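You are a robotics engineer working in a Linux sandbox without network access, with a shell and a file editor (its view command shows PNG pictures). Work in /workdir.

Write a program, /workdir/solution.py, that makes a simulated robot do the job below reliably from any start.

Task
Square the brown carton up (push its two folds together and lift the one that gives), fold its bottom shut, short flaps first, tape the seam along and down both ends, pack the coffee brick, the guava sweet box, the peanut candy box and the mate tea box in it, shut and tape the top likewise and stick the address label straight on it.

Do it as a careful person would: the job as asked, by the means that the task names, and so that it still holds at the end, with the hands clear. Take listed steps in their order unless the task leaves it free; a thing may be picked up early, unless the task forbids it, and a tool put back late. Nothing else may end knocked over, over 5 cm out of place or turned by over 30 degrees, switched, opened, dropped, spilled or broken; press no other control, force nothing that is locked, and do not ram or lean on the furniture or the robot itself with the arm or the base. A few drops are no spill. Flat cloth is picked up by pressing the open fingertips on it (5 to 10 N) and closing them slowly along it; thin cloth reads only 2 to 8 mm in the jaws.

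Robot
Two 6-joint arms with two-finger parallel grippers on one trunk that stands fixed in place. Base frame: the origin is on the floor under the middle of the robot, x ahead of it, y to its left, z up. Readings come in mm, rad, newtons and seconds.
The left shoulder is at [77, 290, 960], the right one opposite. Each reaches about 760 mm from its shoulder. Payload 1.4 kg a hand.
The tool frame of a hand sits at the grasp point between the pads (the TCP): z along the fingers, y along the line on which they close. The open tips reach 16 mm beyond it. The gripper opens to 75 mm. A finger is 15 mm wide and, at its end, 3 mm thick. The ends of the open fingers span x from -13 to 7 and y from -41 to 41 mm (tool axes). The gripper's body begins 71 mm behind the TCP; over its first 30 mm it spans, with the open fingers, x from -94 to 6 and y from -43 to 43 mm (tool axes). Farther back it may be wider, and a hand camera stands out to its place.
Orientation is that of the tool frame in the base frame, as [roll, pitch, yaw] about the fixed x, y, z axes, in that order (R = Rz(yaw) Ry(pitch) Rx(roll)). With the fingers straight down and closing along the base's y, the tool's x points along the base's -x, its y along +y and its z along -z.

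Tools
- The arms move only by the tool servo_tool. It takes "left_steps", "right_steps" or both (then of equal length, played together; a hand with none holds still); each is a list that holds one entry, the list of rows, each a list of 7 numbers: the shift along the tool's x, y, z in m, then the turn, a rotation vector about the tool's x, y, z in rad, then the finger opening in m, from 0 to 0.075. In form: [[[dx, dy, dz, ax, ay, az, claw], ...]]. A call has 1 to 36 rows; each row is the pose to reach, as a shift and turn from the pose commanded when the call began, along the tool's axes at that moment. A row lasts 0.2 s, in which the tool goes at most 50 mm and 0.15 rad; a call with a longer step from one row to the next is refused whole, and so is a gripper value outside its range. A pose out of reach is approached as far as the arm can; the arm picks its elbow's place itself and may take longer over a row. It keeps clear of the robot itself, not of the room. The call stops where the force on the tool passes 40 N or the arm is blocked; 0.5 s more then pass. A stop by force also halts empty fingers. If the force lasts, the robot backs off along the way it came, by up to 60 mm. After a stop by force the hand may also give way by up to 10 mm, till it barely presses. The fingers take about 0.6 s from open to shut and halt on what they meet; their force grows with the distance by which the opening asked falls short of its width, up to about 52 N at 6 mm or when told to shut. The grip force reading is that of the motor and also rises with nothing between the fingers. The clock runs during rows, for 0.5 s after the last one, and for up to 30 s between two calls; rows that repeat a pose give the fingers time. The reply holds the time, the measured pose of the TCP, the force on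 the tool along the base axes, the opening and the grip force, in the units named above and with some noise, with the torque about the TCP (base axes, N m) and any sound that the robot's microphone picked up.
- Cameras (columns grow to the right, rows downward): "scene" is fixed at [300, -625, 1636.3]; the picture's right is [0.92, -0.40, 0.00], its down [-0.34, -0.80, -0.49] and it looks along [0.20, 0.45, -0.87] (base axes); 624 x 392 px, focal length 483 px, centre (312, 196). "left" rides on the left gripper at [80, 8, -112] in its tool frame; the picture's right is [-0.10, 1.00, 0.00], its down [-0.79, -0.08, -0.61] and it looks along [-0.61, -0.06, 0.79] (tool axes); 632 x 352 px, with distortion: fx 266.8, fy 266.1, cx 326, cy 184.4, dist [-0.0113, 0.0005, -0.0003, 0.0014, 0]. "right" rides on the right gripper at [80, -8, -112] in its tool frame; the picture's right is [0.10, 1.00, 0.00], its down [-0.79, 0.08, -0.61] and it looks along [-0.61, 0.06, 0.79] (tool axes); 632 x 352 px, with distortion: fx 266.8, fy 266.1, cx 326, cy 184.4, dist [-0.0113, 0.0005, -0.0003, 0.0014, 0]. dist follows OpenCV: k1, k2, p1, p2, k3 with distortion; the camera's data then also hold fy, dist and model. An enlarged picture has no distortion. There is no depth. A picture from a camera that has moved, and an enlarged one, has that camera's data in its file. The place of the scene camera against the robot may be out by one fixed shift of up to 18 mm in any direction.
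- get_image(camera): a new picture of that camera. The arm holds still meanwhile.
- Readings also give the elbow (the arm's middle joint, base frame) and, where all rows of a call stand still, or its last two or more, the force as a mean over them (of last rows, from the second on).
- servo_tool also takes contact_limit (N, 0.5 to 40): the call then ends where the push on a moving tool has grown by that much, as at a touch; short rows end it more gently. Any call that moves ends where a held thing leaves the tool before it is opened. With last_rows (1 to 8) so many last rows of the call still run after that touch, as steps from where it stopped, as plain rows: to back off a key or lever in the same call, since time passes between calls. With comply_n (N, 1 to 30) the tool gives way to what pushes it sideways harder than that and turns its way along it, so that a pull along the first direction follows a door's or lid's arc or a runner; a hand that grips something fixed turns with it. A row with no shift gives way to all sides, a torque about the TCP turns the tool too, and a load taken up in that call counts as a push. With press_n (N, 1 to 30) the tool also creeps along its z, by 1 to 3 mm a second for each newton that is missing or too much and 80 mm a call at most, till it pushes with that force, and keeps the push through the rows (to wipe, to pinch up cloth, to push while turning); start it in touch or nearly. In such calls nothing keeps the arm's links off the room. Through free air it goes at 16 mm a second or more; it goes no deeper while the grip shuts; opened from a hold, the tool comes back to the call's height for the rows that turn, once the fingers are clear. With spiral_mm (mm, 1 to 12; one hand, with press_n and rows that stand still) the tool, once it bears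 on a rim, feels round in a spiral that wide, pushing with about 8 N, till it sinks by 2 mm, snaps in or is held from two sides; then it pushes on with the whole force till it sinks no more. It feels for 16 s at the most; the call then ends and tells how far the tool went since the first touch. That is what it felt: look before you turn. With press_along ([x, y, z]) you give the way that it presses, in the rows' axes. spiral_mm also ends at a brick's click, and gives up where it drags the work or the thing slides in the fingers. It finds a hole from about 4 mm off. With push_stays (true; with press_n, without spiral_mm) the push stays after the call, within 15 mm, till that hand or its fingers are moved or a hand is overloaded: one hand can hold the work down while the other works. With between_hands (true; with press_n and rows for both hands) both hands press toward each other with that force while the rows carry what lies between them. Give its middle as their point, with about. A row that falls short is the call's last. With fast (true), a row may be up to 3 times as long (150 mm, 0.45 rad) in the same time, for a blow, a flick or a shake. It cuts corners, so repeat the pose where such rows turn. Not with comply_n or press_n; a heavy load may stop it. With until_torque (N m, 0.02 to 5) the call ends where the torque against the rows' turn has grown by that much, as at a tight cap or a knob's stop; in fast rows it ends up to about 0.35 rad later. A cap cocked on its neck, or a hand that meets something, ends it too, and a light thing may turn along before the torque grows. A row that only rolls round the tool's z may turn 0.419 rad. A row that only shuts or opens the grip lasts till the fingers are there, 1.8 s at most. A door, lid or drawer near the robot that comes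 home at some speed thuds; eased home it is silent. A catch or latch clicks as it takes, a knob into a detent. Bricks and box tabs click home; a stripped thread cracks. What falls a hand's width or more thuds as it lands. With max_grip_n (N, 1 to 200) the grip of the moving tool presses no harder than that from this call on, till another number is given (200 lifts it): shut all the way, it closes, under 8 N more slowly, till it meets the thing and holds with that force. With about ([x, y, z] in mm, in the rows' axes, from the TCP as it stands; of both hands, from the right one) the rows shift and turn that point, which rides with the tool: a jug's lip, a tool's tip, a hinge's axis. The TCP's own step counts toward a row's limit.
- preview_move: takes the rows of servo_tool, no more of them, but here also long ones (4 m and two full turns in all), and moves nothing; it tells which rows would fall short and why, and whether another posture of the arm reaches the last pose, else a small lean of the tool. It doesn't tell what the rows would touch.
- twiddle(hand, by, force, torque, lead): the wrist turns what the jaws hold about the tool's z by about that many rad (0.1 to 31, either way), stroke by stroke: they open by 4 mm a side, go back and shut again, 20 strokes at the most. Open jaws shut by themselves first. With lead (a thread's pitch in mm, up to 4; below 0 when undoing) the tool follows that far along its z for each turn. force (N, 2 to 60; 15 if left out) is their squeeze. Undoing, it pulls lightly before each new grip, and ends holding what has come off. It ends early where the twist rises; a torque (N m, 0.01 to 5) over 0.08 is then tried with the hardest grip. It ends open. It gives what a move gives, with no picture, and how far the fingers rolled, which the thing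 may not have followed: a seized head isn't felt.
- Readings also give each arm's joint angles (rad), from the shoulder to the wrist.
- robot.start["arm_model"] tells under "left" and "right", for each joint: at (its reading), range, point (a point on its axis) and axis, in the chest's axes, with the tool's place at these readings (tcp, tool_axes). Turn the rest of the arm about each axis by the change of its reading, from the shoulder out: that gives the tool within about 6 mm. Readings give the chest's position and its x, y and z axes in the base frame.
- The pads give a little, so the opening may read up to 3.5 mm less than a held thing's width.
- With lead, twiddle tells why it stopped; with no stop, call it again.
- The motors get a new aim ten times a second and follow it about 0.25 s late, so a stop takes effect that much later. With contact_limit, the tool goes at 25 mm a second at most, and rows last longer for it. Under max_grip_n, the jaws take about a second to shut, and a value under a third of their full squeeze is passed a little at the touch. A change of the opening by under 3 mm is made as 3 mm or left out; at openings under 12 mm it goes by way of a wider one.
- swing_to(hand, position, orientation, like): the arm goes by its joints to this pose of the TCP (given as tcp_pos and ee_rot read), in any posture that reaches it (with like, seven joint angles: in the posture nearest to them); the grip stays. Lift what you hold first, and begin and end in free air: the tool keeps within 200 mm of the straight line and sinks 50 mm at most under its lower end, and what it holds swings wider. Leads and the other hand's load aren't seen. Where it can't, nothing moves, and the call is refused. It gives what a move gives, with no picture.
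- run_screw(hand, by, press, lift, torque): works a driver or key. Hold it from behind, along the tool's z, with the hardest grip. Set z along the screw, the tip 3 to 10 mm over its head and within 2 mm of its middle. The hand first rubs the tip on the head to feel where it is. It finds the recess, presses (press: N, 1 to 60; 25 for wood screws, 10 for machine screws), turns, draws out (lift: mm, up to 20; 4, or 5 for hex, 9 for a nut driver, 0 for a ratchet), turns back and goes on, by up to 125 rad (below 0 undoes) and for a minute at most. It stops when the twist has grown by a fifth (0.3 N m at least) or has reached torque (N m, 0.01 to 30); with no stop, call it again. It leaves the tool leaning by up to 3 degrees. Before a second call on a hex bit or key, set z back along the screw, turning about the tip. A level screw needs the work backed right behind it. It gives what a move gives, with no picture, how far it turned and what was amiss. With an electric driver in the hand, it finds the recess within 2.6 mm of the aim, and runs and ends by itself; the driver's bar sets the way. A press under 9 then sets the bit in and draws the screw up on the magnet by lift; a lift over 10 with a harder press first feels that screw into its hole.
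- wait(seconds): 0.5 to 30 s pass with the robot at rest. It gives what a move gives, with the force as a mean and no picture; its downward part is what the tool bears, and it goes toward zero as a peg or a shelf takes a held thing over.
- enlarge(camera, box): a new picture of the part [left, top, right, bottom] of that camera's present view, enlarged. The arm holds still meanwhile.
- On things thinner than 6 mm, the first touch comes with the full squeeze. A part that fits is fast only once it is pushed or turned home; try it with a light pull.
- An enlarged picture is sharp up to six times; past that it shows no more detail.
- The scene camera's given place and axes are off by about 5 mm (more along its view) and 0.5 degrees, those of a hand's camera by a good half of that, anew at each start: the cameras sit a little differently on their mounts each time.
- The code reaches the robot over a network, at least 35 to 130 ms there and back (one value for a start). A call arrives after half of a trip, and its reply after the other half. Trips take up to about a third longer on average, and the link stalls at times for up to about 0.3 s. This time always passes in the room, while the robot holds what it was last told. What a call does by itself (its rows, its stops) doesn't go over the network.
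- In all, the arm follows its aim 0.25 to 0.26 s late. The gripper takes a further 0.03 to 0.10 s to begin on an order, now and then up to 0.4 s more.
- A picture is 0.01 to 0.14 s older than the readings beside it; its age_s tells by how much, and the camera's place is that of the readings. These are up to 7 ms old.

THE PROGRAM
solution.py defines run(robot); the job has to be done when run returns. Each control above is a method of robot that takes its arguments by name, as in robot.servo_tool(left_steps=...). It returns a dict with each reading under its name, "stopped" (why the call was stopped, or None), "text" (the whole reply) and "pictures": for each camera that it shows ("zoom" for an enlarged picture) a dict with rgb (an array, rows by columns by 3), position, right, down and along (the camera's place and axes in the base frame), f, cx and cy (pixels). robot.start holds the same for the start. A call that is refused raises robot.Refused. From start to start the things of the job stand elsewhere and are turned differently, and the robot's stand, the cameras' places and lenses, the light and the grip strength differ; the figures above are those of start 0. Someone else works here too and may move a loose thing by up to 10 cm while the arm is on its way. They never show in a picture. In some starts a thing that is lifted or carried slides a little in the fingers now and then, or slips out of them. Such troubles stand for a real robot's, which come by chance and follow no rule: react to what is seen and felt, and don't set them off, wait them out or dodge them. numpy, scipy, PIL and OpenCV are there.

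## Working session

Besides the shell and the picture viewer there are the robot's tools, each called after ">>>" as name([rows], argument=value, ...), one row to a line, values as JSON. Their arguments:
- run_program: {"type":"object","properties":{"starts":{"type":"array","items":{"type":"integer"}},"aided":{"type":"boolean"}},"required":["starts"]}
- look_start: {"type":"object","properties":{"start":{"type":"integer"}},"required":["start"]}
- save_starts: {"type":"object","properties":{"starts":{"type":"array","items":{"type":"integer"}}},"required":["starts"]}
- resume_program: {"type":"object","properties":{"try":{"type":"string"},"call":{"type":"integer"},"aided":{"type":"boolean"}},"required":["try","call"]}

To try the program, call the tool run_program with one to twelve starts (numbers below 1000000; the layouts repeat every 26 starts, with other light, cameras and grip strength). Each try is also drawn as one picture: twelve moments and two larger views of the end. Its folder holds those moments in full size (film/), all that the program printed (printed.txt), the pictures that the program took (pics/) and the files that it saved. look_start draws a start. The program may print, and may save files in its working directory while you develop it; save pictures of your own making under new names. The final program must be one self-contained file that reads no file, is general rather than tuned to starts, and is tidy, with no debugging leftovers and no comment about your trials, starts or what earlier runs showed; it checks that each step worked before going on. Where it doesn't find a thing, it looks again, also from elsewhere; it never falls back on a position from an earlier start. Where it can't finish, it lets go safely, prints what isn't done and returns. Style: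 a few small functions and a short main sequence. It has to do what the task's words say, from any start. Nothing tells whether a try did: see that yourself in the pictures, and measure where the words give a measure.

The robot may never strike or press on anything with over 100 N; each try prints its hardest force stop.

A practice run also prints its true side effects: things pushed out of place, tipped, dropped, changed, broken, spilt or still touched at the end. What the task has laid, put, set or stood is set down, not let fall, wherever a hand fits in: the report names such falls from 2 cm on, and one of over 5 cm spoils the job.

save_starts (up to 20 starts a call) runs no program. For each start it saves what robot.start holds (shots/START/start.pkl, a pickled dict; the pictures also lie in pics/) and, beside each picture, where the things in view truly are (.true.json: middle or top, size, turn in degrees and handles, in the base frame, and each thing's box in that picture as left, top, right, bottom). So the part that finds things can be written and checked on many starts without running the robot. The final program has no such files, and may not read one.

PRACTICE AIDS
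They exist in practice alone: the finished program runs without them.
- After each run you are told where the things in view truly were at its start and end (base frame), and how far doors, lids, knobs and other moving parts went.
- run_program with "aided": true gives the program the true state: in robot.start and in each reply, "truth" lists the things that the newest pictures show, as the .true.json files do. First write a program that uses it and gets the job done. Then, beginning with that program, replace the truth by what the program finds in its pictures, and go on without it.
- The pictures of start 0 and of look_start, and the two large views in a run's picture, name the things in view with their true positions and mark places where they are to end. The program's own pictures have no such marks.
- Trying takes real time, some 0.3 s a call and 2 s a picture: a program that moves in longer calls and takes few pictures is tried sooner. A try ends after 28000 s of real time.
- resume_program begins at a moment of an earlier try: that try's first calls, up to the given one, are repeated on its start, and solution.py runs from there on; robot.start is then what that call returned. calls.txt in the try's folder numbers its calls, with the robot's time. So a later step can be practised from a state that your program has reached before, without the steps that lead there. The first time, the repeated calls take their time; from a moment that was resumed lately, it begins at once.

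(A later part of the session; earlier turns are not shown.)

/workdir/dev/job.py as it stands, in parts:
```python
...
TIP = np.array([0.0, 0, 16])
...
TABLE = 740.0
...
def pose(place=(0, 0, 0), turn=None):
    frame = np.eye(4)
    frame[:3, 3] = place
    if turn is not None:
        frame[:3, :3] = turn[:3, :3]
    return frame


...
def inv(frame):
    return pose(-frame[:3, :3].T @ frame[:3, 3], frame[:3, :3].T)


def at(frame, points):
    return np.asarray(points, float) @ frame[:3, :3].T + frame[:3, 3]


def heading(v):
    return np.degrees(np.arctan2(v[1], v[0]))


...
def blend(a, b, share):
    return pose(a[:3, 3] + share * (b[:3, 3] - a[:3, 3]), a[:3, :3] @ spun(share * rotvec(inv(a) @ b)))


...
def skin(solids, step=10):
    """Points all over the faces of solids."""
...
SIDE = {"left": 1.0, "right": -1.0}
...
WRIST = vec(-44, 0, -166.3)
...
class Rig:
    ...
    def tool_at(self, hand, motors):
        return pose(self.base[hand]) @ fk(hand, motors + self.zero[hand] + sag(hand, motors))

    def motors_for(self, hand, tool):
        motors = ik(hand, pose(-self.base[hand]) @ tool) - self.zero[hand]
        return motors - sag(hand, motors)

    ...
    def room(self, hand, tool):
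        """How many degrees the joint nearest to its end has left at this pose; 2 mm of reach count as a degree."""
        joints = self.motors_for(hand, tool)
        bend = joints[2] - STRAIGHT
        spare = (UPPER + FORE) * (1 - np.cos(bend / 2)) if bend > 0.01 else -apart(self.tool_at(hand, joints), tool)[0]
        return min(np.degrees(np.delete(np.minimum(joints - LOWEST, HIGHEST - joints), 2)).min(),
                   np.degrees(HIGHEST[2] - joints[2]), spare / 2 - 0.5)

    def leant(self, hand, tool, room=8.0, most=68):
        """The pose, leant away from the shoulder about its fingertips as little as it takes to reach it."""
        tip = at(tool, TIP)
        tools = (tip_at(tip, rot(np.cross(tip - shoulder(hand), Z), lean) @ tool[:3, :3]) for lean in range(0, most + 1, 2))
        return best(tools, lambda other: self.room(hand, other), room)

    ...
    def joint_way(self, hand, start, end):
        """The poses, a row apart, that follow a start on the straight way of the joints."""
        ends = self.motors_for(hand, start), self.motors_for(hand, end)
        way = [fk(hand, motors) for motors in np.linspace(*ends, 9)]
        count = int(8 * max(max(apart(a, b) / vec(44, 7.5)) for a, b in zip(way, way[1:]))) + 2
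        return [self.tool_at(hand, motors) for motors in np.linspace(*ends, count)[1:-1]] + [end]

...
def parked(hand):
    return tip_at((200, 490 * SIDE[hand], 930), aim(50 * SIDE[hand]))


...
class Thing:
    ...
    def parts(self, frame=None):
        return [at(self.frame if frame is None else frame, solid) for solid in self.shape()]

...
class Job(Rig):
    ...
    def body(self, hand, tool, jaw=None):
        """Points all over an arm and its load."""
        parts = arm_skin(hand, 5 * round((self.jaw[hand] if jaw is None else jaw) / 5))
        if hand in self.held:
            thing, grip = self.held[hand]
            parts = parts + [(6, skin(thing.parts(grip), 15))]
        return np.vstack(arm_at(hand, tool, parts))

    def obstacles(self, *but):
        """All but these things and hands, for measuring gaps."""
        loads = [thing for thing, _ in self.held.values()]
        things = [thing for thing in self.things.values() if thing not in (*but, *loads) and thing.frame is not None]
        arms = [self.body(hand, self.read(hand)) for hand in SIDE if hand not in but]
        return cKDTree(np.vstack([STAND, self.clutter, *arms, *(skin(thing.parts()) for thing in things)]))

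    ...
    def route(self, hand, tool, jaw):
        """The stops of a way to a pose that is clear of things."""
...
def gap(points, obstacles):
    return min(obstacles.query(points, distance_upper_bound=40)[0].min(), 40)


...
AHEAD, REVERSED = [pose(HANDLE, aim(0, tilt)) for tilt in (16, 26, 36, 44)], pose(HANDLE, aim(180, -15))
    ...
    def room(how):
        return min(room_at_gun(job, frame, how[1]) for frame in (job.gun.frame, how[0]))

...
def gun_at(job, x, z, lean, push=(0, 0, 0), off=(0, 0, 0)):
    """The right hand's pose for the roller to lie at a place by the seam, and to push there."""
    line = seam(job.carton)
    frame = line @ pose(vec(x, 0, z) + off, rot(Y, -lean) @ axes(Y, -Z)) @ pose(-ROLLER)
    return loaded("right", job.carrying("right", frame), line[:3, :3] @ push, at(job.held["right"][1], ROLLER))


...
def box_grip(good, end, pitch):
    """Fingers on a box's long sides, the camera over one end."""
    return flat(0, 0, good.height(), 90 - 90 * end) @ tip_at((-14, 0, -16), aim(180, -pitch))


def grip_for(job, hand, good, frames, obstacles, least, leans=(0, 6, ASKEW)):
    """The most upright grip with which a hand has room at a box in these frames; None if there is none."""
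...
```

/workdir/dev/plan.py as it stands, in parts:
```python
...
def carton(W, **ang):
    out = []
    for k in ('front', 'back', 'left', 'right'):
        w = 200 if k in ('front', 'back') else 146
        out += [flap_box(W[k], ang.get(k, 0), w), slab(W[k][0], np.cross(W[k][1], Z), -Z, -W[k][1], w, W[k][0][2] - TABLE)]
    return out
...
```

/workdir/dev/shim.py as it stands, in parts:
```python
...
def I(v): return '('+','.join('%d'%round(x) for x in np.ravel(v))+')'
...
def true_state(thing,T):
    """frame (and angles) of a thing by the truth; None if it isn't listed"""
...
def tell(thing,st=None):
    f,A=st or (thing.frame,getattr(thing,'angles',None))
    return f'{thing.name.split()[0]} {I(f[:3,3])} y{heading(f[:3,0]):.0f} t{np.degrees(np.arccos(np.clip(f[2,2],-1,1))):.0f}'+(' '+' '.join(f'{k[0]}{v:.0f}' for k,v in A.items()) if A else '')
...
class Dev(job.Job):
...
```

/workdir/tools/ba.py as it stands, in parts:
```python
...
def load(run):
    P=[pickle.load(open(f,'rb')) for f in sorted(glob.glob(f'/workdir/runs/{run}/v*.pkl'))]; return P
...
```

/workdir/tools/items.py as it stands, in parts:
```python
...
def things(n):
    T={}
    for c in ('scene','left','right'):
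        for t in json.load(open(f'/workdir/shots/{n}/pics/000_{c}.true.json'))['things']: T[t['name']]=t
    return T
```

```bash
cd /workdir && cat tools/dry.py tools/draw.py && cat > /tmp/r26.py <<'EOF'
import sys; sys.path.insert(0,'/workdir/dev')
from shim import *
g=Dev.__new__(Dev); g.__dict__.update(pickle.load(open('/workdir/runs/090_start26/ck_4.pkl','rb')))
L=pickle.load(open('/workdir/runs/090_start26/look029.pkl','rb'))
for t in [L['thing']]+L['others']: g.things[t.name]=t
g.carton=g.things['carton']; good=L['thing']
print(tell(g.carton),tell(good), tell(g.carton,true_state(g.carton,L['truth'])))
g.read=lambda h: parked(h); g.goal={h:parked(h) for h in SIDE}; g.jaw={h:75 for h in SIDE}
how=grip_for(g,'right',good,[good.frame],g.obstacles(*SIDE,good,g.things['tray']),3); print(how)
tool=g.leant('right',pose(55*Z)@good.frame@box_grip(good,*how),3)
t=time.time(); R=g.route('right',tool,72); print(time.time()-t,[I(at(r,TIP)) for r in R])
ob=g.obstacles('right'); a=g.goal['right']
for b in R:
    print([(I(at(T,TIP)),int(gap(g.body('right',T,75),ob))) for T in g.joint_way('right',a,b)][-6:])
    ends=g.motors_for('right',a),g.motors_for('right',b)
    print([int(gap(g.body('right',g.tool_at('right',m),75),ob)) for m in np.linspace(*ends,60)]); a=b
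EOF
python3 /tmp/r26.py
```

```text
"""Dry run of the job on a robot that does just what it is told: dry.py STEPS(e.g. 0-9) START..."""
import sys,os,pickle,json
sys.path.insert(0,'/workdir/dev')
import shim
from shim import *
class Refused(Exception): pass
def layout(n):
    T={}
    for c in ('scene','left','right'):
        for t in json.load(open(f'/workdir/shots/{n%26}/pics/000_{c}.true.json'))['things']: T[t['name']]=t
    p=f'/workdir/cal/layout{n%26}.pkl'
    if os.path.exists(p): return {('brown carton '+k if 'wall' in k or 'flap' in k else k):t for k,t in pickle.load(open(p,'rb')).items()}
    mk=lambda name,c,yaw,h:T.setdefault(name,dict(name=name,centre=[c[0],c[1],740+h/2],yaw=yaw,tilt=0,size=[0,0,h]))
    L=T['address label']; mk('label feeder',vec(*L['centre'])+rot(Z,L['yaw']+90)@X*33,L['yaw'],75)
    mk('pantry tray',np.mean([T[k]['centre'] for k in GOODS],0),T['coffee brick']['yaw']-2,12)
    c=mk('brown carton',{5:(410,-250),7:(372,-215)}.get(n%26,(0,0)),{5:-90,7:-103}.get(n%26),4); R=vec(*c['centre'])+rot(Z,c['yaw'])@X*250
    mk('red tape gun',(L['centre'][0]-90,min(R[1],-330)-120) if n%26!=18 else (480,-600),0,58)
    return T
class Mock:
    Refused=Refused
    def __init__(s,n):
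        s.start=pickle.load(open(f'/workdir/shots/{n%26}/start.pkl','rb')); s.start['truth']=[dict(t,name=k) for k,t in layout(n).items()]; s.t=0
        s.cmd={h:pose(s.start[h+'_tcp_pos'],Rotation.from_euler('xyz',s.start[h+'_ee_rot']).as_matrix()) for h in SIDE}; s.w={h:75 for h in SIDE}
    def reply(s):
        r=dict(stopped=None,text='',time_s=s.t,pictures={},heard='rip, '*9)
        for h in SIDE: r.update({h+'_tcp_pos':s.cmd[h][:3,3],h+'_ee_rot':Rotation.from_matrix(s.cmd[h][:3,:3]).as_euler('xyz'),h+'_wrist_force':[0,0,0],h+'_joint angles':[0]*7,h+'_grip_width':s.w[h]})
        return r
    def servo_tool(s,**a):
        for h in SIDE:
            if h+'_steps' in a:
                rows=np.array(a[h+'_steps'][0]); assert len(rows)<=36
                P=[np.eye(4)]+[pose(r[:3]*1000,spun(r[3:6])) for r in rows]
                for p,q in zip(P,P[1:]): d=inv(p)@q; assert norm(d[:3,3])<=50 and norm(rotvec(d))<=.15,'step'
                assert 0<=rows[:,6].min() and rows[:,6].max()<=.075
                s.cmd[h]=s.cmd[h]@P[-1]
                if rows[-1][6]>0 or s.w[h]>50.5 or not G[0].held.get(h): s.w[h]=rows[-1][6]*1000
                if 'max_grip_n' in a:
                    f=sys._getframe()
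                    while f and f.f_code.co_name not in('take','pinch'): f=f.f_back
                    s.w[h]=np.mean(f.f_locals.get('widths',3))+4*(f.f_locals.get('squeeze')==12) if f else 0
        s.t+=len(rows)*.2+.6
        return s.reply()
    def swing_to(s,**a): return s.reply()
    def wait(s,seconds): s.t+=seconds; return s.reply()
def quiet(s,*a,**k): s.mem['pics']=s.mem.get('pics',0)+1
if __name__=='__main__':
    shim.DRY.append(1); job.print=lambda *a:log('PRINT',*a); Dev.photo=quiet; job.FRICTION=job.FRICTION*0; job.STIFFNESS=job.STIFFNESS*(1e4 if os.environ.get('SOFT') is None else 1)
    a,b=map(int,sys.argv[1].split('-'))
    for n in sys.argv[2:]:
        d=f'/tmp/dry{n}'; os.makedirs(d,exist_ok=True); os.chdir(d); open('log.txt','w').close()
        def end(g): log('pics',g.mem.get('pics'))
        runner(Mock(int(n)),range(a,b+1),main=end)
        L=open('log.txt').read().split('\n'); out={}
        for l in L:
            if l.startswith('!!'):
                w=l.split(); key=(w[1],w[2].split(':')[0].split('>')[-1]+'T'*('(travel)' in l)); txt=re.sub(r' row.*|\(travel\)','',' '.join(w[3:])).strip()
                v=min(map(int,re.findall(r'-?\d+',txt)[:1 if w[1]=='reach' else None])); key+=(re.sub(r'-?\d+ ?','',txt),)
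                if key not in out or v<out[key][0]: out[key]=(v,f"{key[1]}:{w[2].split(':')[-1]} {txt}".replace('left ','L ').replace('right ','R ').replace('joint ','j'))
            elif re.match(r'PRINT|real|pics|\w*\.?\w*(Error|Trouble|Missed)',l): out[l]=(0,l[:90])
        print('==',n,' | '.join(v[1] for v in out.values()),flush=True)
"""draw(g, tools) -> top and rear view of arms and things"""
import sys; sys.path.insert(0,'/workdir/tools'); sys.path.insert(0,'/workdir/dev')
from dry import *
def draw(g,tools=None,jaws={},text='',k=0.55):
    top=np.full((int(700*k),int(1200*k),3),255,np.uint8); rear=np.full((int(420*k),int(1200*k),3),255,np.uint8)
    def put(part,col):
        p=np.vstack(part)
        for im,uv in ((top,np.c_[450-p[:,1],750-p[:,0]]),(rear,np.c_[450-p[:,1],1150-p[:,2]])):
            cv2.polylines(im,[cv2.convexHull((uv*k).astype(np.int32))],True,col,1,cv2.LINE_AA)
    put(block((-100,135),(-450,450),(700,885)),(200,200,200))
    for t in g.things.values():
        for p in t.parts(): put(p,(150,90,0) if t is g.carton else (0,140,0))
    for h in SIDE:
        T=(tools or {}).get(h,g.goal[h])
        for p in arm_at(h,T,arm_solids(h,jaws.get(h,g.jaw[h]))): put(p,(0,0,220) if h=='left' else (220,0,0))
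    cv2.putText(top,text,(4,14),0,0.45,(0,0,0))
    return np.vstack([top,rear])
def sheet(ims,cols=2,out='/workdir/view/m.png'):
    while len(ims)%cols: ims.append(ims[0]*0)
    Image.fromarray(np.vstack([np.hstack(ims[i:i+cols]) for i in range(0,len(ims),cols)])).save(out)
def fresh(n):
    if not shim.DRY: shim.DRY.append(1); Dev.photo=quiet; os.chdir('/tmp'); job.STIFFNESS=job.STIFFNESS*1e4; job.FRICTION=job.FRICTION*0
    g=Dev(Mock(n)); aided_ready(g); return g
def standing(g,yaw,**A):
    c=g.carton; c.angles.update(corner=90.0,**A); c.frame=c.placed(*station(g,yaw)); g.gun.frame=flat(430,-600,TABLE,45); return c
carton (418,-210,794) y-89 t0 n0 r0 f0 l2 c90 guava (360,-40,744) y1 t0 carton (407,-175,792) y-91 t0 n0 r0 f-0 l-0 c90
(-1, 12)
0.2719559669494629 ['(387,-41,915)', '(374,-40,816)']
[('(412,-245,930)', 25), ('(417,-206,928)', 40), ('(416,-165,925)', 17), ('(411,-124,922)', 24), ('(401,-82,919)', 7), ('(387,-41,915)', 22)]
[40, 40, 40, 40, 40, 40, 40, 40, 40, 40, 40, 40, 40, 40, 40, 40, 40, 40, 40, 40, 40, 40, 40, 39, 33, 27, 23, 20, 19, 20, 22, 28, 34, 26, 19, 12, 10, 10, 15, 23, 31, 39, 40, 40, 40, 37, 27, 19, 13, 11, 15, 23, 33, 27, 17, 7, 2, 4, 13, 22]
[('(385,-39,883)', 14), ('(381,-39,850)', 7), ('(374,-40,816)', 8)]
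[22, 22, 21, 21, 21, 20, 20, 19, 19, 18, 18, 17, 17, 17, 16, 16, 15, 15, 15, 14, 14, 13, 13, 12, 12, 12, 11, 10, 10, 10, 10, 9, 9, 8, 8, 7, 7, 7, 7, 7, 7, 7, 8, 8, 8, 8, 8, 8, 8, 8, 8, 8, 8, 8, 8, 8, 8, 8, 8, 8]
```

```bash
cd /workdir && grep -E "^\[(4|5)[0-9][0-9] " runs/090_start26/log.txt | cut -c1-140;  grep -E "^(4[0-4][0-9]|48[0-9]|49[0-3]) " runs/090_start26/trace.txt | grep -E "put_in|genexpr" | cut -c1-120
```

```text
[405 t=846] L31 take_box>take:1174 guava (357,-42,744) y1 t0 e(-6,-5,4) q32
[419 t=869] L32 pack>put_in:1812 guava (464,-155,744) y91 t0 e(-2,-2,-4) q25
[422 t=874] L33 pack carton (424,-211,794) y-85 t0 n0 r-2 f0 l6 c90 e(1,-2,2) q32
[426 t=886] L34 take_box>take:1174 peanut (387,55,744) y-91 t0 e(-5,-4,0) q39
[440 t=909] L35 pack>put_in:1812 peanut (406,-237,747) y-82 t0 e(-2,-4,0) q35
[444 t=919] L36 pack carton (424,-171,794) y-83 t0 n0 r0 f0 l64 c90 e(0,-2,2) q34
[456 t=939] L37 pack>reposition:1534 carton (430,-213,794) y-87 t0 n-2 r0 f0 l64 c90 e(0,-4,2) q34
[460 t=953] L38 take_box>take:1174 mate (389,157,744) y-86 t0 e(-1,-2,0) q42
[474 t=974] L39 pack>bring_near:1768 mate (361,-39,744) y-1 t0 e(-2,-1,4) q39
[479 t=984] L40 take_box>take:1174 mate (356,-41,744) y2 t0 e(-7,-3,4) q43
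[492 t=1007] L41 pack>put_in:1812 mate (471,-254,787) y-85 t0 e(1,-3,-2) q37
[496 t=1017] L42 pack carton (430,-213,794) y-87 t0 n-2 r0 f0 l62 c90 e(-1,-3,2) q29
[506 t=1054] L43 fold_flaps carton (427,-153,794) y-92 t0 n0 r1 f-2 l63 c90 e(0,-4,2) q32
[517 t=1089] L44 fold_flaps carton (429,-95,794) y-97 t0 n0 r1 f0 l63 c90 e(0,-2,2) q34
[527 t=1122] L45 fold_flaps carton (435,-42,794) y-99 t0 n0 r1 f-2 l63 c90 e(1,-3,2) q34
[537 t=1152] L46 fold_flaps carton (442,14,794) y-101 t0 n0 r1 f-2 l65 c90 e(-1,-3,2) q35
411 t856 <genexpr>:1071 |r (378,-42,999) e(0,0,-2) F(2,1,0) w50 
412 t859 put_in:1799 |r (435,-200,965) e(1,3,1) F(2,-1,-1) w50 
413 t862 put_in:1800 |r (451,-182,814) e(-3,-2,0) F(-1,0,0) w50 
414 t863 put_in:1801 |r (456,-180,813) e(2,0,-1) F(-3,0,-2) w50 
415 t865 put_in:1802 |r (458,-170,776) e(3,10,8) F(-2,-1,7) w50 
416 t866 put_in:1809 |r (457,-169,776) e(3,11,7) F(-2,-1,8) w59 
417 t869 put_in:1810 |r (440,-200,966) e(5,3,2) F(0,0,-1) w59 
423 t884 <genexpr>:1071 |r (388,67,1011) e(-1,0,1) F(-3,-3,-2) w75 
431 t897 <genexpr>:1071 |r (403,-206,1069) e(-1,-2,1) F(1,1,0) w46 
432 t898 put_in:1799 |r (411,-216,970) e(-3,0,0) F(0,0,-1) w46 
433 t901 put_in:1800 |r (405,-235,829) e(0,5,9) F(1,-5,27) w45 
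434 t902 put_in:1801 |r (404,-238,825) e(0,1,6) F(-3,-5,35) w46 
435 t903 put_in:1801 |r (406,-250,823) e(2,-11,3) F(-2,-8,29) w46 
436 t905 put_in:1802 |r (408,-246,767) e(3,-6,-8) F(-1,0,5) w46 
437 t906 put_in:1809 |r (406,-246,766) e(2,-6,-9) F(3,0,9) w56 
438 t909 put_in:1810 |r (419,-219,956) e(4,-3,-13) F(0,-1,-1) w56 
441 t917 <genexpr>:1071 |r (360,-353,1053) e(2,-1,-1) F(1,-2,0) w56 
484 t994 <genexpr>:1071 |r (377,-39,1008) e(1,2,1) F(2,2,1) w50 
485 t998 <genexpr>:1071 |r (444,-219,1041) e(-1,-1,0) F(2,1,1) w50 
486 t999 put_in:1799 |r (447,-216,970) e(2,2,-1) F(0,0,0) w50 
487 t1001 put_in:1800 |r (467,-238,862) e(1,1,1) F(-1,0,0) w50 
488 t1003 put_in:1802 |r (465,-242,818) e(-1,-3,2) F(0,0,2) w50 
489 t1004 put_in:1809 |r (466,-241,815) e(-1,-2,0) F(-3,-2,3) w60 
490 t1007 put_in:1810 |r (446,-218,970) e(1,0,-1) F(0,0,-2) w60 
493 t1015 <genexpr>:1071 |r (343,-372,1156) e(-2,1,-2) F(2,0,0) w60 
```

```bash
cd /workdir && for d in runs/0[6-9]*; do [ -f $d/log.txt ] && grep -H "left the tool" $d/log.txt | awk '{print $1,$3,$4,$8}' | while read f n w row; do t=$(grep -E "^$n t" $d/trace.txt 2>/dev/null | cut -d'|' -f2 | cut -c1-20); nx=$(grep -A3 -E "^  # $n " $d/log.txt | grep -E "^\[" | head -1 | cut -d' ' -f5-9); echo "${d#runs/} $n $w r$row $t -> $nx"; done; done
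```

```text
079_start9 315 tape>put_down:812 r3 r (480,-618,791) e(1 -> carton (444,-210,866) y-35 t0 n90
079_start9 393 bring_near>take_box:1288 r3 l (461,-32,828) e(1, -> coffee (468,-21,744) y87 t0 |
085_start5 283 put_in>take_box:1313 r3 r (407,70,823) e(-1, -> peanut (412,61,744) y-88 t0 |
085_start5 300 put_in>take_box:1313 r3 r (415,73,824) e(4,- -> peanut (417,65,744) y-84 t0 |
085_start5 319 pack>put_in:1354 r5 r (411,-225,968) e(- -> peanut (375,-228,750) y-88 t0 |
086_start3 224 tape r3 r (529,-574,825) e(7 -> tape (548,-554,740) y46 t0 |
087_start34 603 put_down><genexpr>:1053 r1 l (426,30,822) e(115 -> coffee (423,29,744) y4 t0 e(1,-1,0)
087_start34 1075 tape r3 r (425,-652,816) e(5 -> tape (446,-635,740) y45 t0 e(-4,0,0)
087_start34 1188 tape r3 r (438,-633,820) e(6 -> tape (455,-611,740) y47 t0 e(-4,0,0)
087_start48 715 tape>draw_tape:1612 r8 r (535,-581,890) e(- -> tape (573,-542,740) y98 t0 e(-5,6,0)
087_start48 914 draw_tape><genexpr>:1053 r7 r (545,-565,906) e(- -> tape (602,-541,740) y80 t0 e(-3,7,0)
087_start48 1010 tape r3 r (495,-620,821) e(5 -> tape (502,-594,740) y47 t0 e(-1,5,0)
087_start48 1046 tape>draw_tape:1612 r6 r (533,-591,867) e(- -> tape (527,-590,740) y40 t0 e(-1,5,0)
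088_start34 399 put_in>take_box:1724 r3 r (306,40,815) e(4,- -> guava (310,35,744) y-10 t0 e(-1,-3,0)
088_start48 236 draw_tape><genexpr>:1060 r12 r (572,-556,971) e(- -> tape (627,-645,740) y91 t0 (no
089_start49 268 draw_tape><genexpr>:1053 r7 r (548,-582,895) e(- -> tape (614,-586,740) y53 t0 e(0,5,0)
089_start49 346 draw_tape><genexpr>:1053 r1 r (497,-614,825) e(- -> tape (515,-596,740) y31 t0 e(1,3,0)
090_start36 218 draw_tape><genexpr>:1071 r1 r (418,-684,823) e(- -> tape (441,-675,740) y16 t0 e(2,0,0)
090_start36 285 tape>put_down:1191 r6 r (406,-707,789) e(5 -> tape (298,-802,740) y-145 t0 e(-130,-111,-17)
090_start39 402 draw_tape><genexpr>:1071 r7 r (516,-573,900) e(- -> tape (513,-576,740) y24 t0 e(0,-1,0)
090_start39 453 draw_tape><genexpr>:1071 r13 r (579,-492,978) e(- -> NOT SEEN tape gun q0
```

```bash
cd /workdir && sed -n 112,197p src/g_find.py; python3 - <<'EOF'
import pickle,glob,sys
sys.path.insert(0,'/workdir/dev')
from shim import *
for s in (36,39):
    for f in sorted(glob.glob(f'/workdir/runs/090_start{s}/look*.pkl'))[-9:]:
        L=pickle.load(open(f,'rb'))
        if L['thing'].name=='tape gun' and 'red tape gun' in L['truth']:
            t=L['truth']['red tape gun']; print(f[-19:],{k:t[k] for k in('centre','yaw','tilt','handles')})
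EOF
```

```text
        edges, faces = mesh.unhidden(rim, planes, self.eye), facing > 0.1
        faces[faces] = mesh.unhidden(spots[faces], planes, self.eye)
        rim, along = rim[edges], along[edges]
        here, on = (np.complex64((1, 1j) @ self.pixels(rim + by * along, STAY)[:, 0]) for by in (0, mesh.step))
        layers = np.r_[np.round(np.angle(on - here) * BINS / np.pi).astype(int) % BINS,
                       np.minimum(BINS + mesh.solid[faces], len(self.maps[scale]) - 1)]
        weights = np.r_[norm(np.cross(along, unit(self.eye - rim))) / crowding(here, on - here + 0.01, FINE * self.per_mm), facing[faces]]
        weights *= min(2, (400 / self.distance) ** 0.5)
        u, v = self.pixels(np.vstack([rim, spots[faces]]), np.vstack([moves, STAY]))
        u, v = np.clip(u, 0, self.free.shape[1] - 1).astype(int), np.clip(v, 0, self.free.shape[0] - 1).astype(int)
        return self.maps[scale][layers, v[:-1], u[:-1]] @ weights, self.free[v[-1], u[-1]] @ weights


def crowding(places, steps, width):
    """How many bits of edge, given as complex pixels, lie on top of each one."""
    offs = (places[:, None] - places) / steps
    shared = np.maximum(1 - np.abs(offs.real), 0) * np.maximum(1 - np.abs(offs.imag * np.abs(steps) / (1.5 * width)), 0)
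    return (shared * (np.abs(np.sin(np.angle(steps)[:, None] - np.angle(steps))) < 0.35)).sum(1)


class Search:
    """Moves and bends copies of a thing till they fit some pictures."""

    def __init__(self, thing, views, others):
        self.radius = norm(thing.corners() - thing.middle()).max()
        self.mesh = Mesh(thing.shape(), 14 if isinstance(thing, Carton) else 5)
        self.sights = [Sight(view, thing, others) for view in views]

    def tally(self, thing, scale, moves):
        corners = thing.corners()
        planes = self.mesh.planes(corners)
        return list(zip(*(sight.tally(self.mesh, corners, planes, scale, moves) for sight in self.sights)))

    def shifted(self, thing, scale, reach, turns, step, count=1):
        """The best few places on a grid round a thing, as (score, thing)."""
        line, origin = np.arange(-reach, reach + 0.01, step), pose(thing.frame[:3, 3])
        moves = np.repeat([origin @ flat(0, 0, 0, turn) @ inv(origin) for turn in turns], len(line) ** 2, 0)
        shifts = np.tile(list(product(line, line)), (len(turns), 1))
        moves[:, :2, 3] += shifts
        scores, found = sum(self.tally(thing, scale, moves)[0]) - 0.02 * norm(shifts), []
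        for _ in range(count):
            k = scores.argmax()
            found.append((scores[k], thing.like(moves[k] @ thing.frame)))
            scores[norm(shifts - shifts[k]) < 2.5 * step] = -np.inf
        return found

    def nudged(self, thing, scale, step):
        return self.shifted(thing, scale, 2 * step, np.arange(-2, 3) * np.degrees(1.3 * step / self.radius), step)[0]

    def bent(self, thing, expected, scale, span, step):
        for name, (least, most) in thing.ranges().items():
            angles = np.unique(np.clip(thing.angles[name] + np.arange(-span, span + 1, step), least, most))
            choices = [thing.like(thing.frame, **{name: angle}) for angle in angles]
            scored = [self.shifted(choice, scale, scale if name == "corner" else 0, [0], scale / 2)[0] for choice in choices]
            thing = max(scored, key=lambda pair: pair[0] - min(abs(pair[1].angles[name] - expected.angles[name]), 20) / 5)[1]
        return thing

    def found(self, expected, turns):
        """The best fit in a wide circle round where a thing is expected, as (score, thing)."""
        rough = [pair for turn in turns for pair in self.shifted(expected.turned(turn), COARSE, 120, (-10, 0, 10), 10, 3)]
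        rough = [expected] + [thing for _, thing in sorted(rough, key=first_of)[-4:]]
        thing = max((self.nudged(self.nudged(thing, COARSE, 6)[1], MEDIUM, 3) for thing in rough), key=first_of)[1]
        thing = self.nudged(self.bent(thing, expected, MEDIUM, 120, 6), MEDIUM, 3)[1]
        thing = self.nudged(self.bent(thing, expected, MEDIUM, 120, 6), FINE, 2)[1]
        return self.nudged(self.bent(thing, thing, FINE, 4, 2), FINE, 0.7)

    def quality(self, thing):
        """The evidence per bit in view; each picture may be a little off."""
        scores, in_view = self.tally(thing, FINE, np.array([pose(shift) for shift in product((-4, -2, 0, 2, 4), repeat=3)]))
        return np.max(scores, 1).sum() / (sum(in_view) + 30)


def first_of(pair):
    return pair[0]


def best_fit(expected, views, others):
    """Looks for a thing in some pictures: as it should lie, or else as it may. Gives the quality and a fitted copy."""
    search = Search(expected, views, others)
    fits = [search.found(expected, (0,) if expected.seen else expected.turns())]
    if expected.fell or search.quality(fits[0][1]) < SURE:
        fits += [search.found(stance, stance.turns()) for stance in expected.stances()]
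    found = max(fits, key=first_of)[1]
    return search.quality(found), found


start36/look015.pkl {'centre': [439.0, -675.0, 769.0], 'yaw': 15.0, 'tilt': 0, 'handles': [[353.0, -716.0, 769.0]]}
start36/look018.pkl {'centre': [439.0, -675.0, 769.0], 'yaw': 15.0, 'tilt': 0, 'handles': [[353.0, -716.0, 769.0]]}
start36/look019.pkl {'centre': [428.0, -691.0, 786.0], 'yaw': 38.0, 'tilt': 90, 'handles': [[356.0, -747.0, 758.0]]}
start36/look020.pkl {'centre': [428.0, -691.0, 786.0], 'yaw': 38.0, 'tilt': 90, 'handles': [[356.0, -747.0, 758.0]]}
start36/look021.pkl {'centre': [428.0, -691.0, 786.0], 'yaw': 38.0, 'tilt': 90, 'handles': [[356.0, -747.0, 758.0]]}
start36/look022.pkl {'centre': [428.0, -691.0, 786.0], 'yaw': 38.0, 'tilt': 90, 'handles': [[356.0, -747.0, 758.0]]}
start36/look023.pkl {'centre': [428.0, -691.0, 786.0], 'yaw': 38.0, 'tilt': 90, 'handles': [[356.0, -747.0, 758.0]]}
start39/look033.pkl {'centre': [513.0, -575.0, 769.0], 'yaw': 22.0, 'tilt': 0, 'handles': [[433.0, -627.0, 769.0]]}
start39/look034.pkl {'centre': [485.0, -542.0, 769.0], 'yaw': 44.0, 'tilt': 0, 'handles': [[430.0, -620.0, 769.0]]}
start39/look036.pkl {'centre': [485.0, -542.0, 769.0], 'yaw': 44.0, 'tilt': 0, 'handles': [[430.0, -620.0, 769.0]]}
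```

```bash
cd /workdir && cat > /tmp/a.py <<'EOF'
import sys; sys.path.insert(0,'/workdir/dev')
from shim import *
print(at(REVERSED,WRIST),REVERSED[:3,:3])
import glob
for f in sorted(glob.glob('/workdir/runs/0[89][0-9]_start*/ck_3.pkl'))[-22:]:
    try: d=pickle.load(open(f,'rb'))
    except Exception as e: continue
    print(f.split('/')[3],tell(d['gun']),'home',I(d['gun_home'][:2,3]),int(heading(d['gun_home'][:3,0])),I(d['carton'].frame[:2,3]),'tray front',int(min(p[...,0].min() for p in d['things']['tray'].parts())),'clutter',I(np.sort(d['clutter'][d['clutter'][:,1]<-330][:,0])[:1]))
EOF
python3 /tmp/a.py
```

```text
[-135.5  -17.   176.2] [[ 1.  -0.   0.3]
 [-0.  -1.  -0. ]
 [ 0.3  0.  -1. ]]
087_start28 tape (511,-599,745) y29 t0 home (492,-517) -8 (426,-201) tray front 312 clutter (857)
087_start30 tape (489,-570,756) y45 t1 home (507,-458) -1 (427,-187) tray front 345 clutter ()
087_start34 tape (466,-686,763) y11 t2 home (448,-577) -5 (433,-222) tray front 247 clutter (722)
087_start40 tape (505,-535,744) y43 t12 home (540,-599) 2 (466,-183) tray front 372 clutter (810)
087_start48 tape (503,-585,744) y45 t0 home (533,-617) 4 (433,-228) tray front 337 clutter (823)
088_start29 tape (473,-581,740) y45 t0 home (540,-493) -1 (441,-218) tray front 347 clutter (889)
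088_start34 tape (455,-616,740) y31 t0 home (448,-577) -5 (433,-255) tray front 246 clutter (722)
088_start40 tape (498,-603,740) y30 t0 home (541,-599) 1 (435,-232) tray front 373 clutter (813)
088_start42 tape (473,-584,740) y46 t0 home (497,-593) 8 (438,-197) tray front 338 clutter (797)
088_start48 tape (510,-592,740) y31 t0 home (533,-617) 4 (438,-236) tray front 339 clutter (895)
089_start31 tape (437,-605,740) y31 t0 home (438,-599) 0 (439,-234) tray front 272 clutter (715)
089_start32 tape (392,-589,740) y47 t0 home (436,-602) 0 (432,-206) tray front 255 clutter (704)
089_start33 tape (453,-674,740) y16 t0 home (434,-537) -7 (440,-205) tray front 262 clutter (821)
089_start34 tape (456,-615,740) y32 t0 home (448,-578) -5 (434,-253) tray front 247 clutter (722)
089_start42 tape (460,-575,740) y46 t0 home (498,-593) 8 (428,-208) tray front 339 clutter (792)
089_start49 tape (512,-598,740) y30 t0 home (536,-536) -14 (428,-221) tray front 355 clutter ()
090_start26 tape (514,-576,740) y30 t0 home (528,-578) -21 (436,-203) tray front 343 clutter (874)
090_start33 tape (452,-675,740) y16 t0 home (434,-536) -8 (436,-210) tray front 263 clutter (820)
090_start35 tape (450,-590,740) y46 t0 home (489,-547) 1 (435,-207) tray front 327 clutter (831)
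090_start37 tape (413,-599,740) y45 t0 home (408,-519) 5 (430,-227) tray front 262 clutter (725)
090_start38 tape (511,-586,740) y31 t0 home (515,-581) 2 (429,-219) tray front 368 clutter ()
090_start41 tape (510,-568,740) y31 t0 home (497,-525) 3 (431,-206) tray front 305 clutter (866)
```

```bash
cd /workdir && cat > /tmp/a.py <<'EOF'
import sys; sys.path.insert(0,'/workdir/dev')
from shim import *
for s in (26,37):
    g=Dev.__new__(Dev); g.__dict__.update(pickle.load(open(f'/workdir/runs/090_start{s}/ck_3.pkl','rb')))
    g.held={'right':(g.gun,inv(REVERSED))}
    for up,z in ((60,10),(25,-54)):
      a=pose(up*Z)@g.gun.frame@REVERSED; b=gun_at(g,-165,z,12); ob=cKDTree(skin(g.carton.parts()))
      for T in g.joint_way('right',a,b)[1::2]:
        F=T@inv(REVERSED); low=min(p[...,2].min() for p in g.gun.parts(F))-TABLE
        T2=pose((20-low)*Z)@T
        print(I(at(T,TIP)),'centre',I(at(F,(0,0,29))),'low %d'%low,'tilt %d'%np.degrees(np.arccos(F[2,2])),'nose %d'%np.degrees(np.arcsin(-F[2,0])),'room %d %d'%(g.room('right',T),g.room('right',T2)),'gap %d'%ob.query(g.body('right',T2,22))[0].min())
      print()
EOF
python3 /tmp/a.py | head -48
```

```text
(504,-596,835) centre (525,-552,853) low 82 tilt 7 nose -3 room 12 17 gap 160
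(522,-576,858) centre (532,-529,876) low 99 tilt 14 nose -6 room 12 18 gap 136
(538,-557,881) centre (536,-507,896) low 113 tilt 22 nose -6 room 12 20 gap 113
(551,-537,904) centre (538,-488,914) low 124 tilt 29 nose -4 room 12 22 gap 94
(562,-517,927) centre (539,-471,930) low 132 tilt 37 nose 0 room 11 24 gap 67
(571,-498,949) centre (540,-457,944) low 139 tilt 45 nose 5 room 11 26 gap 31
(579,-479,970) centre (542,-444,957) low 144 tilt 52 nose 13 room 11 28 gap 4
(586,-460,992) centre (547,-434,970) low 151 tilt 60 nose 22 room 11 30 gap 0
(592,-442,1013) centre (553,-425,983) low 159 tilt 67 nose 32 room 11 33 gap 1
(597,-423,1035) centre (562,-416,998) low 170 tilt 73 nose 42 room 11 35 gap 1
(602,-404,1058) centre (574,-406,1014) low 171 tilt 79 nose 54 room 10 31 gap 1
(606,-385,1082) centre (587,-395,1034) low 171 tilt 85 nose 65 room 10 27 gap 23
(608,-365,1106) centre (600,-382,1058) low 178 tilt 90 nose 77 room 10 24 gap 48

(504,-595,798) centre (524,-551,816) low 46 tilt 7 nose -3 room 16 17 gap 159
(522,-576,819) centre (531,-528,837) low 60 tilt 14 nose -6 room 16 19 gap 135
(537,-556,840) centre (535,-506,855) low 72 tilt 22 nose -6 room 17 21 gap 111
(550,-536,861) centre (536,-487,871) low 81 tilt 29 nose -4 room 18 23 gap 92
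(560,-516,881) centre (537,-470,885) low 87 tilt 37 nose 0 room 19 25 gap 65
(569,-497,901) centre (538,-455,897) low 91 tilt 45 nose 5 room 20 27 gap 30
(577,-478,921) centre (541,-443,908) low 95 tilt 52 nose 13 room 21 29 gap 2
(584,-459,940) centre (545,-433,918) low 99 tilt 60 nose 22 room 21 31 gap 1
(590,-441,959) centre (552,-424,929) low 104 tilt 67 nose 32 room 22 34 gap 1
(596,-422,979) centre (561,-415,941) low 113 tilt 73 nose 42 room 23 35 gap 1
(601,-404,999) centre (573,-405,955) low 112 tilt 79 nose 54 room 24 31 gap 0
(605,-385,1020) centre (586,-395,973) low 109 tilt 85 nose 65 room 25 27 gap 23
(608,-365,1042) centre (600,-382,994) low 114 tilt 90 nose 77 room 24 24 gap 48

(421,-630,833) centre (431,-582,850) low 77 tilt 8 nose -2 room 16 20 gap 138
(447,-615,856) centre (446,-565,870) low 89 tilt 16 nose -2 room 15 22 gap 120
(471,-599,879) centre (459,-549,888) low 99 tilt 24 nose 0 room 15 23 gap 89
(493,-581,902) centre (471,-534,905) low 108 tilt 33 nose 2 room 15 25 gap 56
(513,-561,926) centre (482,-520,921) low 116 tilt 41 nose 8 room 15 27 gap 28
(530,-541,950) centre (494,-506,937) low 124 tilt 49 nose 15 room 14 29 gap 6
(546,-519,974) centre (508,-493,952) low 133 tilt 57 nose 24 room 14 31 gap 1
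(561,-497,999) centre (522,-479,969) low 144 tilt 65 nose 33 room 14 34 gap 1
(573,-473,1025) centre (538,-465,987) low 159 tilt 72 nose 44 room 13 34 gap 1
(584,-448,1051) centre (555,-450,1007) low 161 tilt 78 nose 55 room 13 30 gap 8
(592,-422,1078) centre (572,-432,1031) low 166 tilt 84 nose 66 room 13 25 gap 26
(597,-395,1106) centre (589,-412,1058) low 178 tilt 90 nose 78 room 12 21 gap 48

(421,-630,796) centre (430,-581,813) low 40 tilt 8 nose -2 room 19 21 gap 138
(447,-614,817) centre (445,-564,831) low 50 tilt 16 nose -2 room 20 22 gap 119
(470,-597,838) centre (457,-548,847) low 58 tilt 24 nose 0 room 21 24 gap 87
(491,-579,859) centre (469,-532,862) low 64 tilt 33 nose 2 room 22 26 gap 54
(511,-560,880) centre (480,-518,875) low 70 tilt 41 nose 8 room 23 28 gap 25
(529,-539,901) centre (493,-504,888) low 75 tilt 49 nose 15 room 24 30 gap 4
(545,-518,923) centre (506,-491,901) low 82 tilt 57 nose 24 room 24 33 gap 0
```

```bash
cd /workdir && cat > /tmp/a.py <<'EOF'
import sys,glob; sys.path.insert(0,'/workdir/dev')
from shim import *
for f in sorted(glob.glob('/workdir/runs/0[89][0-9]_start*/ck_3.pkl'))[-17:]:
    g=Dev.__new__(Dev); g.__dict__.update(pickle.load(open(f,'rb')))
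    g.held={'right':(g.gun,inv(REVERSED))}; out=[]
    for share in (1,0.7):
        a=pose(25*Z)@g.gun.frame@REVERSED; b=gun_at(g,-165,-54,12); ob=cKDTree(skin(g.carton.parts()))
        j=g.motors_for('right',b); j[0]+=share*(g.motors_for('right',a)[0]-j[0])
        W=g.joint_way('right',a,g.tool_at('right',j)); W=[pose((TABLE+25-g.body('right',T,22)[:,2].min())*Z)@T for T in W]; W+=[blend(W[-1],b,s) for s in (.25,.5,.75,1)]
        C=np.array([at(T@inv(REVERSED),(0,0,29)) for T in W])
        out.append('gap %3d room %2d minx-front %3d maxx %d z %s'%(min(ob.query(g.body('right',T,22))[0].min() for T in W[:-2]),min(g.room('right',T) for T in W),C[:,0].min()-min(p[...,0].min() for p in g.things['tray'].parts()),C[:,0].max(),I(C[4::6,2]-TABLE)))
    print(f.split('/')[3],*out)
EOF
python3 /tmp/a.py
```

```text
088_start29 gap  69 room 14 minx-front 127 maxx 614 z (69,95,112,165) gap  42 room 14 minx-front 129 maxx 614 z (69,95,112,165)
088_start34 gap  53 room 16 minx-front 204 maxx 594 z (67,90,110,157) gap  26 room 16 minx-front 212 maxx 594 z (67,90,110,157)
088_start40 gap  55 room 17 minx-front 109 maxx 600 z (66,90,110,157) gap  30 room 17 minx-front 126 maxx 600 z (65,88,108,148,254)
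088_start42 gap  99 room 10 minx-front 136 maxx 617 z (69,95,112,165) gap  67 room 10 minx-front 138 maxx 617 z (69,95,112,165)
088_start48 gap  37 room 12 minx-front 152 maxx 621 z (64,87,108,147,254) gap  12 room 12 minx-front 168 maxx 621 z (64,87,108,147,254)
089_start31 gap  77 room 16 minx-front 167 maxx 605 z (67,91,110,157) gap  46 room 17 minx-front 169 maxx 605 z (67,91,110,157)
089_start32 gap 114 room 19 minx-front 140 maxx 599 z (72,98,116,187) gap  83 room 19 minx-front 142 maxx 599 z (72,98,116,187)
089_start33 gap 123 room 14 minx-front 179 maxx 608 z (65,88,108,147,254) gap  98 room 14 minx-front 196 maxx 608 z (65,88,108,147,254)
089_start34 gap  54 room 17 minx-front 204 maxx 593 z (67,91,110,157) gap  27 room 17 minx-front 212 maxx 593 z (67,91,110,157)
089_start42 gap  80 room 18 minx-front 122 maxx 595 z (71,97,114,187) gap  52 room 18 minx-front 124 maxx 595 z (70,95,112,165)
089_start49 gap  57 room 14 minx-front 133 maxx 593 z (66,90,110,157) gap  33 room 14 minx-front 151 maxx 593 z (65,88,108,148,254)
090_start26 gap  63 room 16 minx-front 156 maxx 600 z (66,90,110,156) gap  37 room 16 minx-front 171 maxx 600 z (65,88,108,147,254)
090_start33 gap 118 room 14 minx-front 176 maxx 602 z (65,88,108,147,254) gap  90 room 14 minx-front 194 maxx 602 z (65,88,108,147,254)
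090_start35 gap  95 room 18 minx-front 125 maxx 600 z (71,97,115,187) gap  65 room 18 minx-front 127 maxx 600 z (70,96,112,165)
090_start37 gap  89 room 20 minx-front 153 maxx 588 z (71,98,116,187) gap  60 room 20 minx-front 155 maxx 588 z (70,96,112,165)
090_start38 gap  54 room 14 minx-front 123 maxx 588 z (66,90,110,157) gap  32 room 14 minx-front 138 maxx 588 z (66,89,108,148,254)
090_start41 gap  49 room 18 minx-front 189 maxx 592 z (66,90,110,157) gap  28 room 18 minx-front 203 maxx 592 z (65,88,108,148,254)
```

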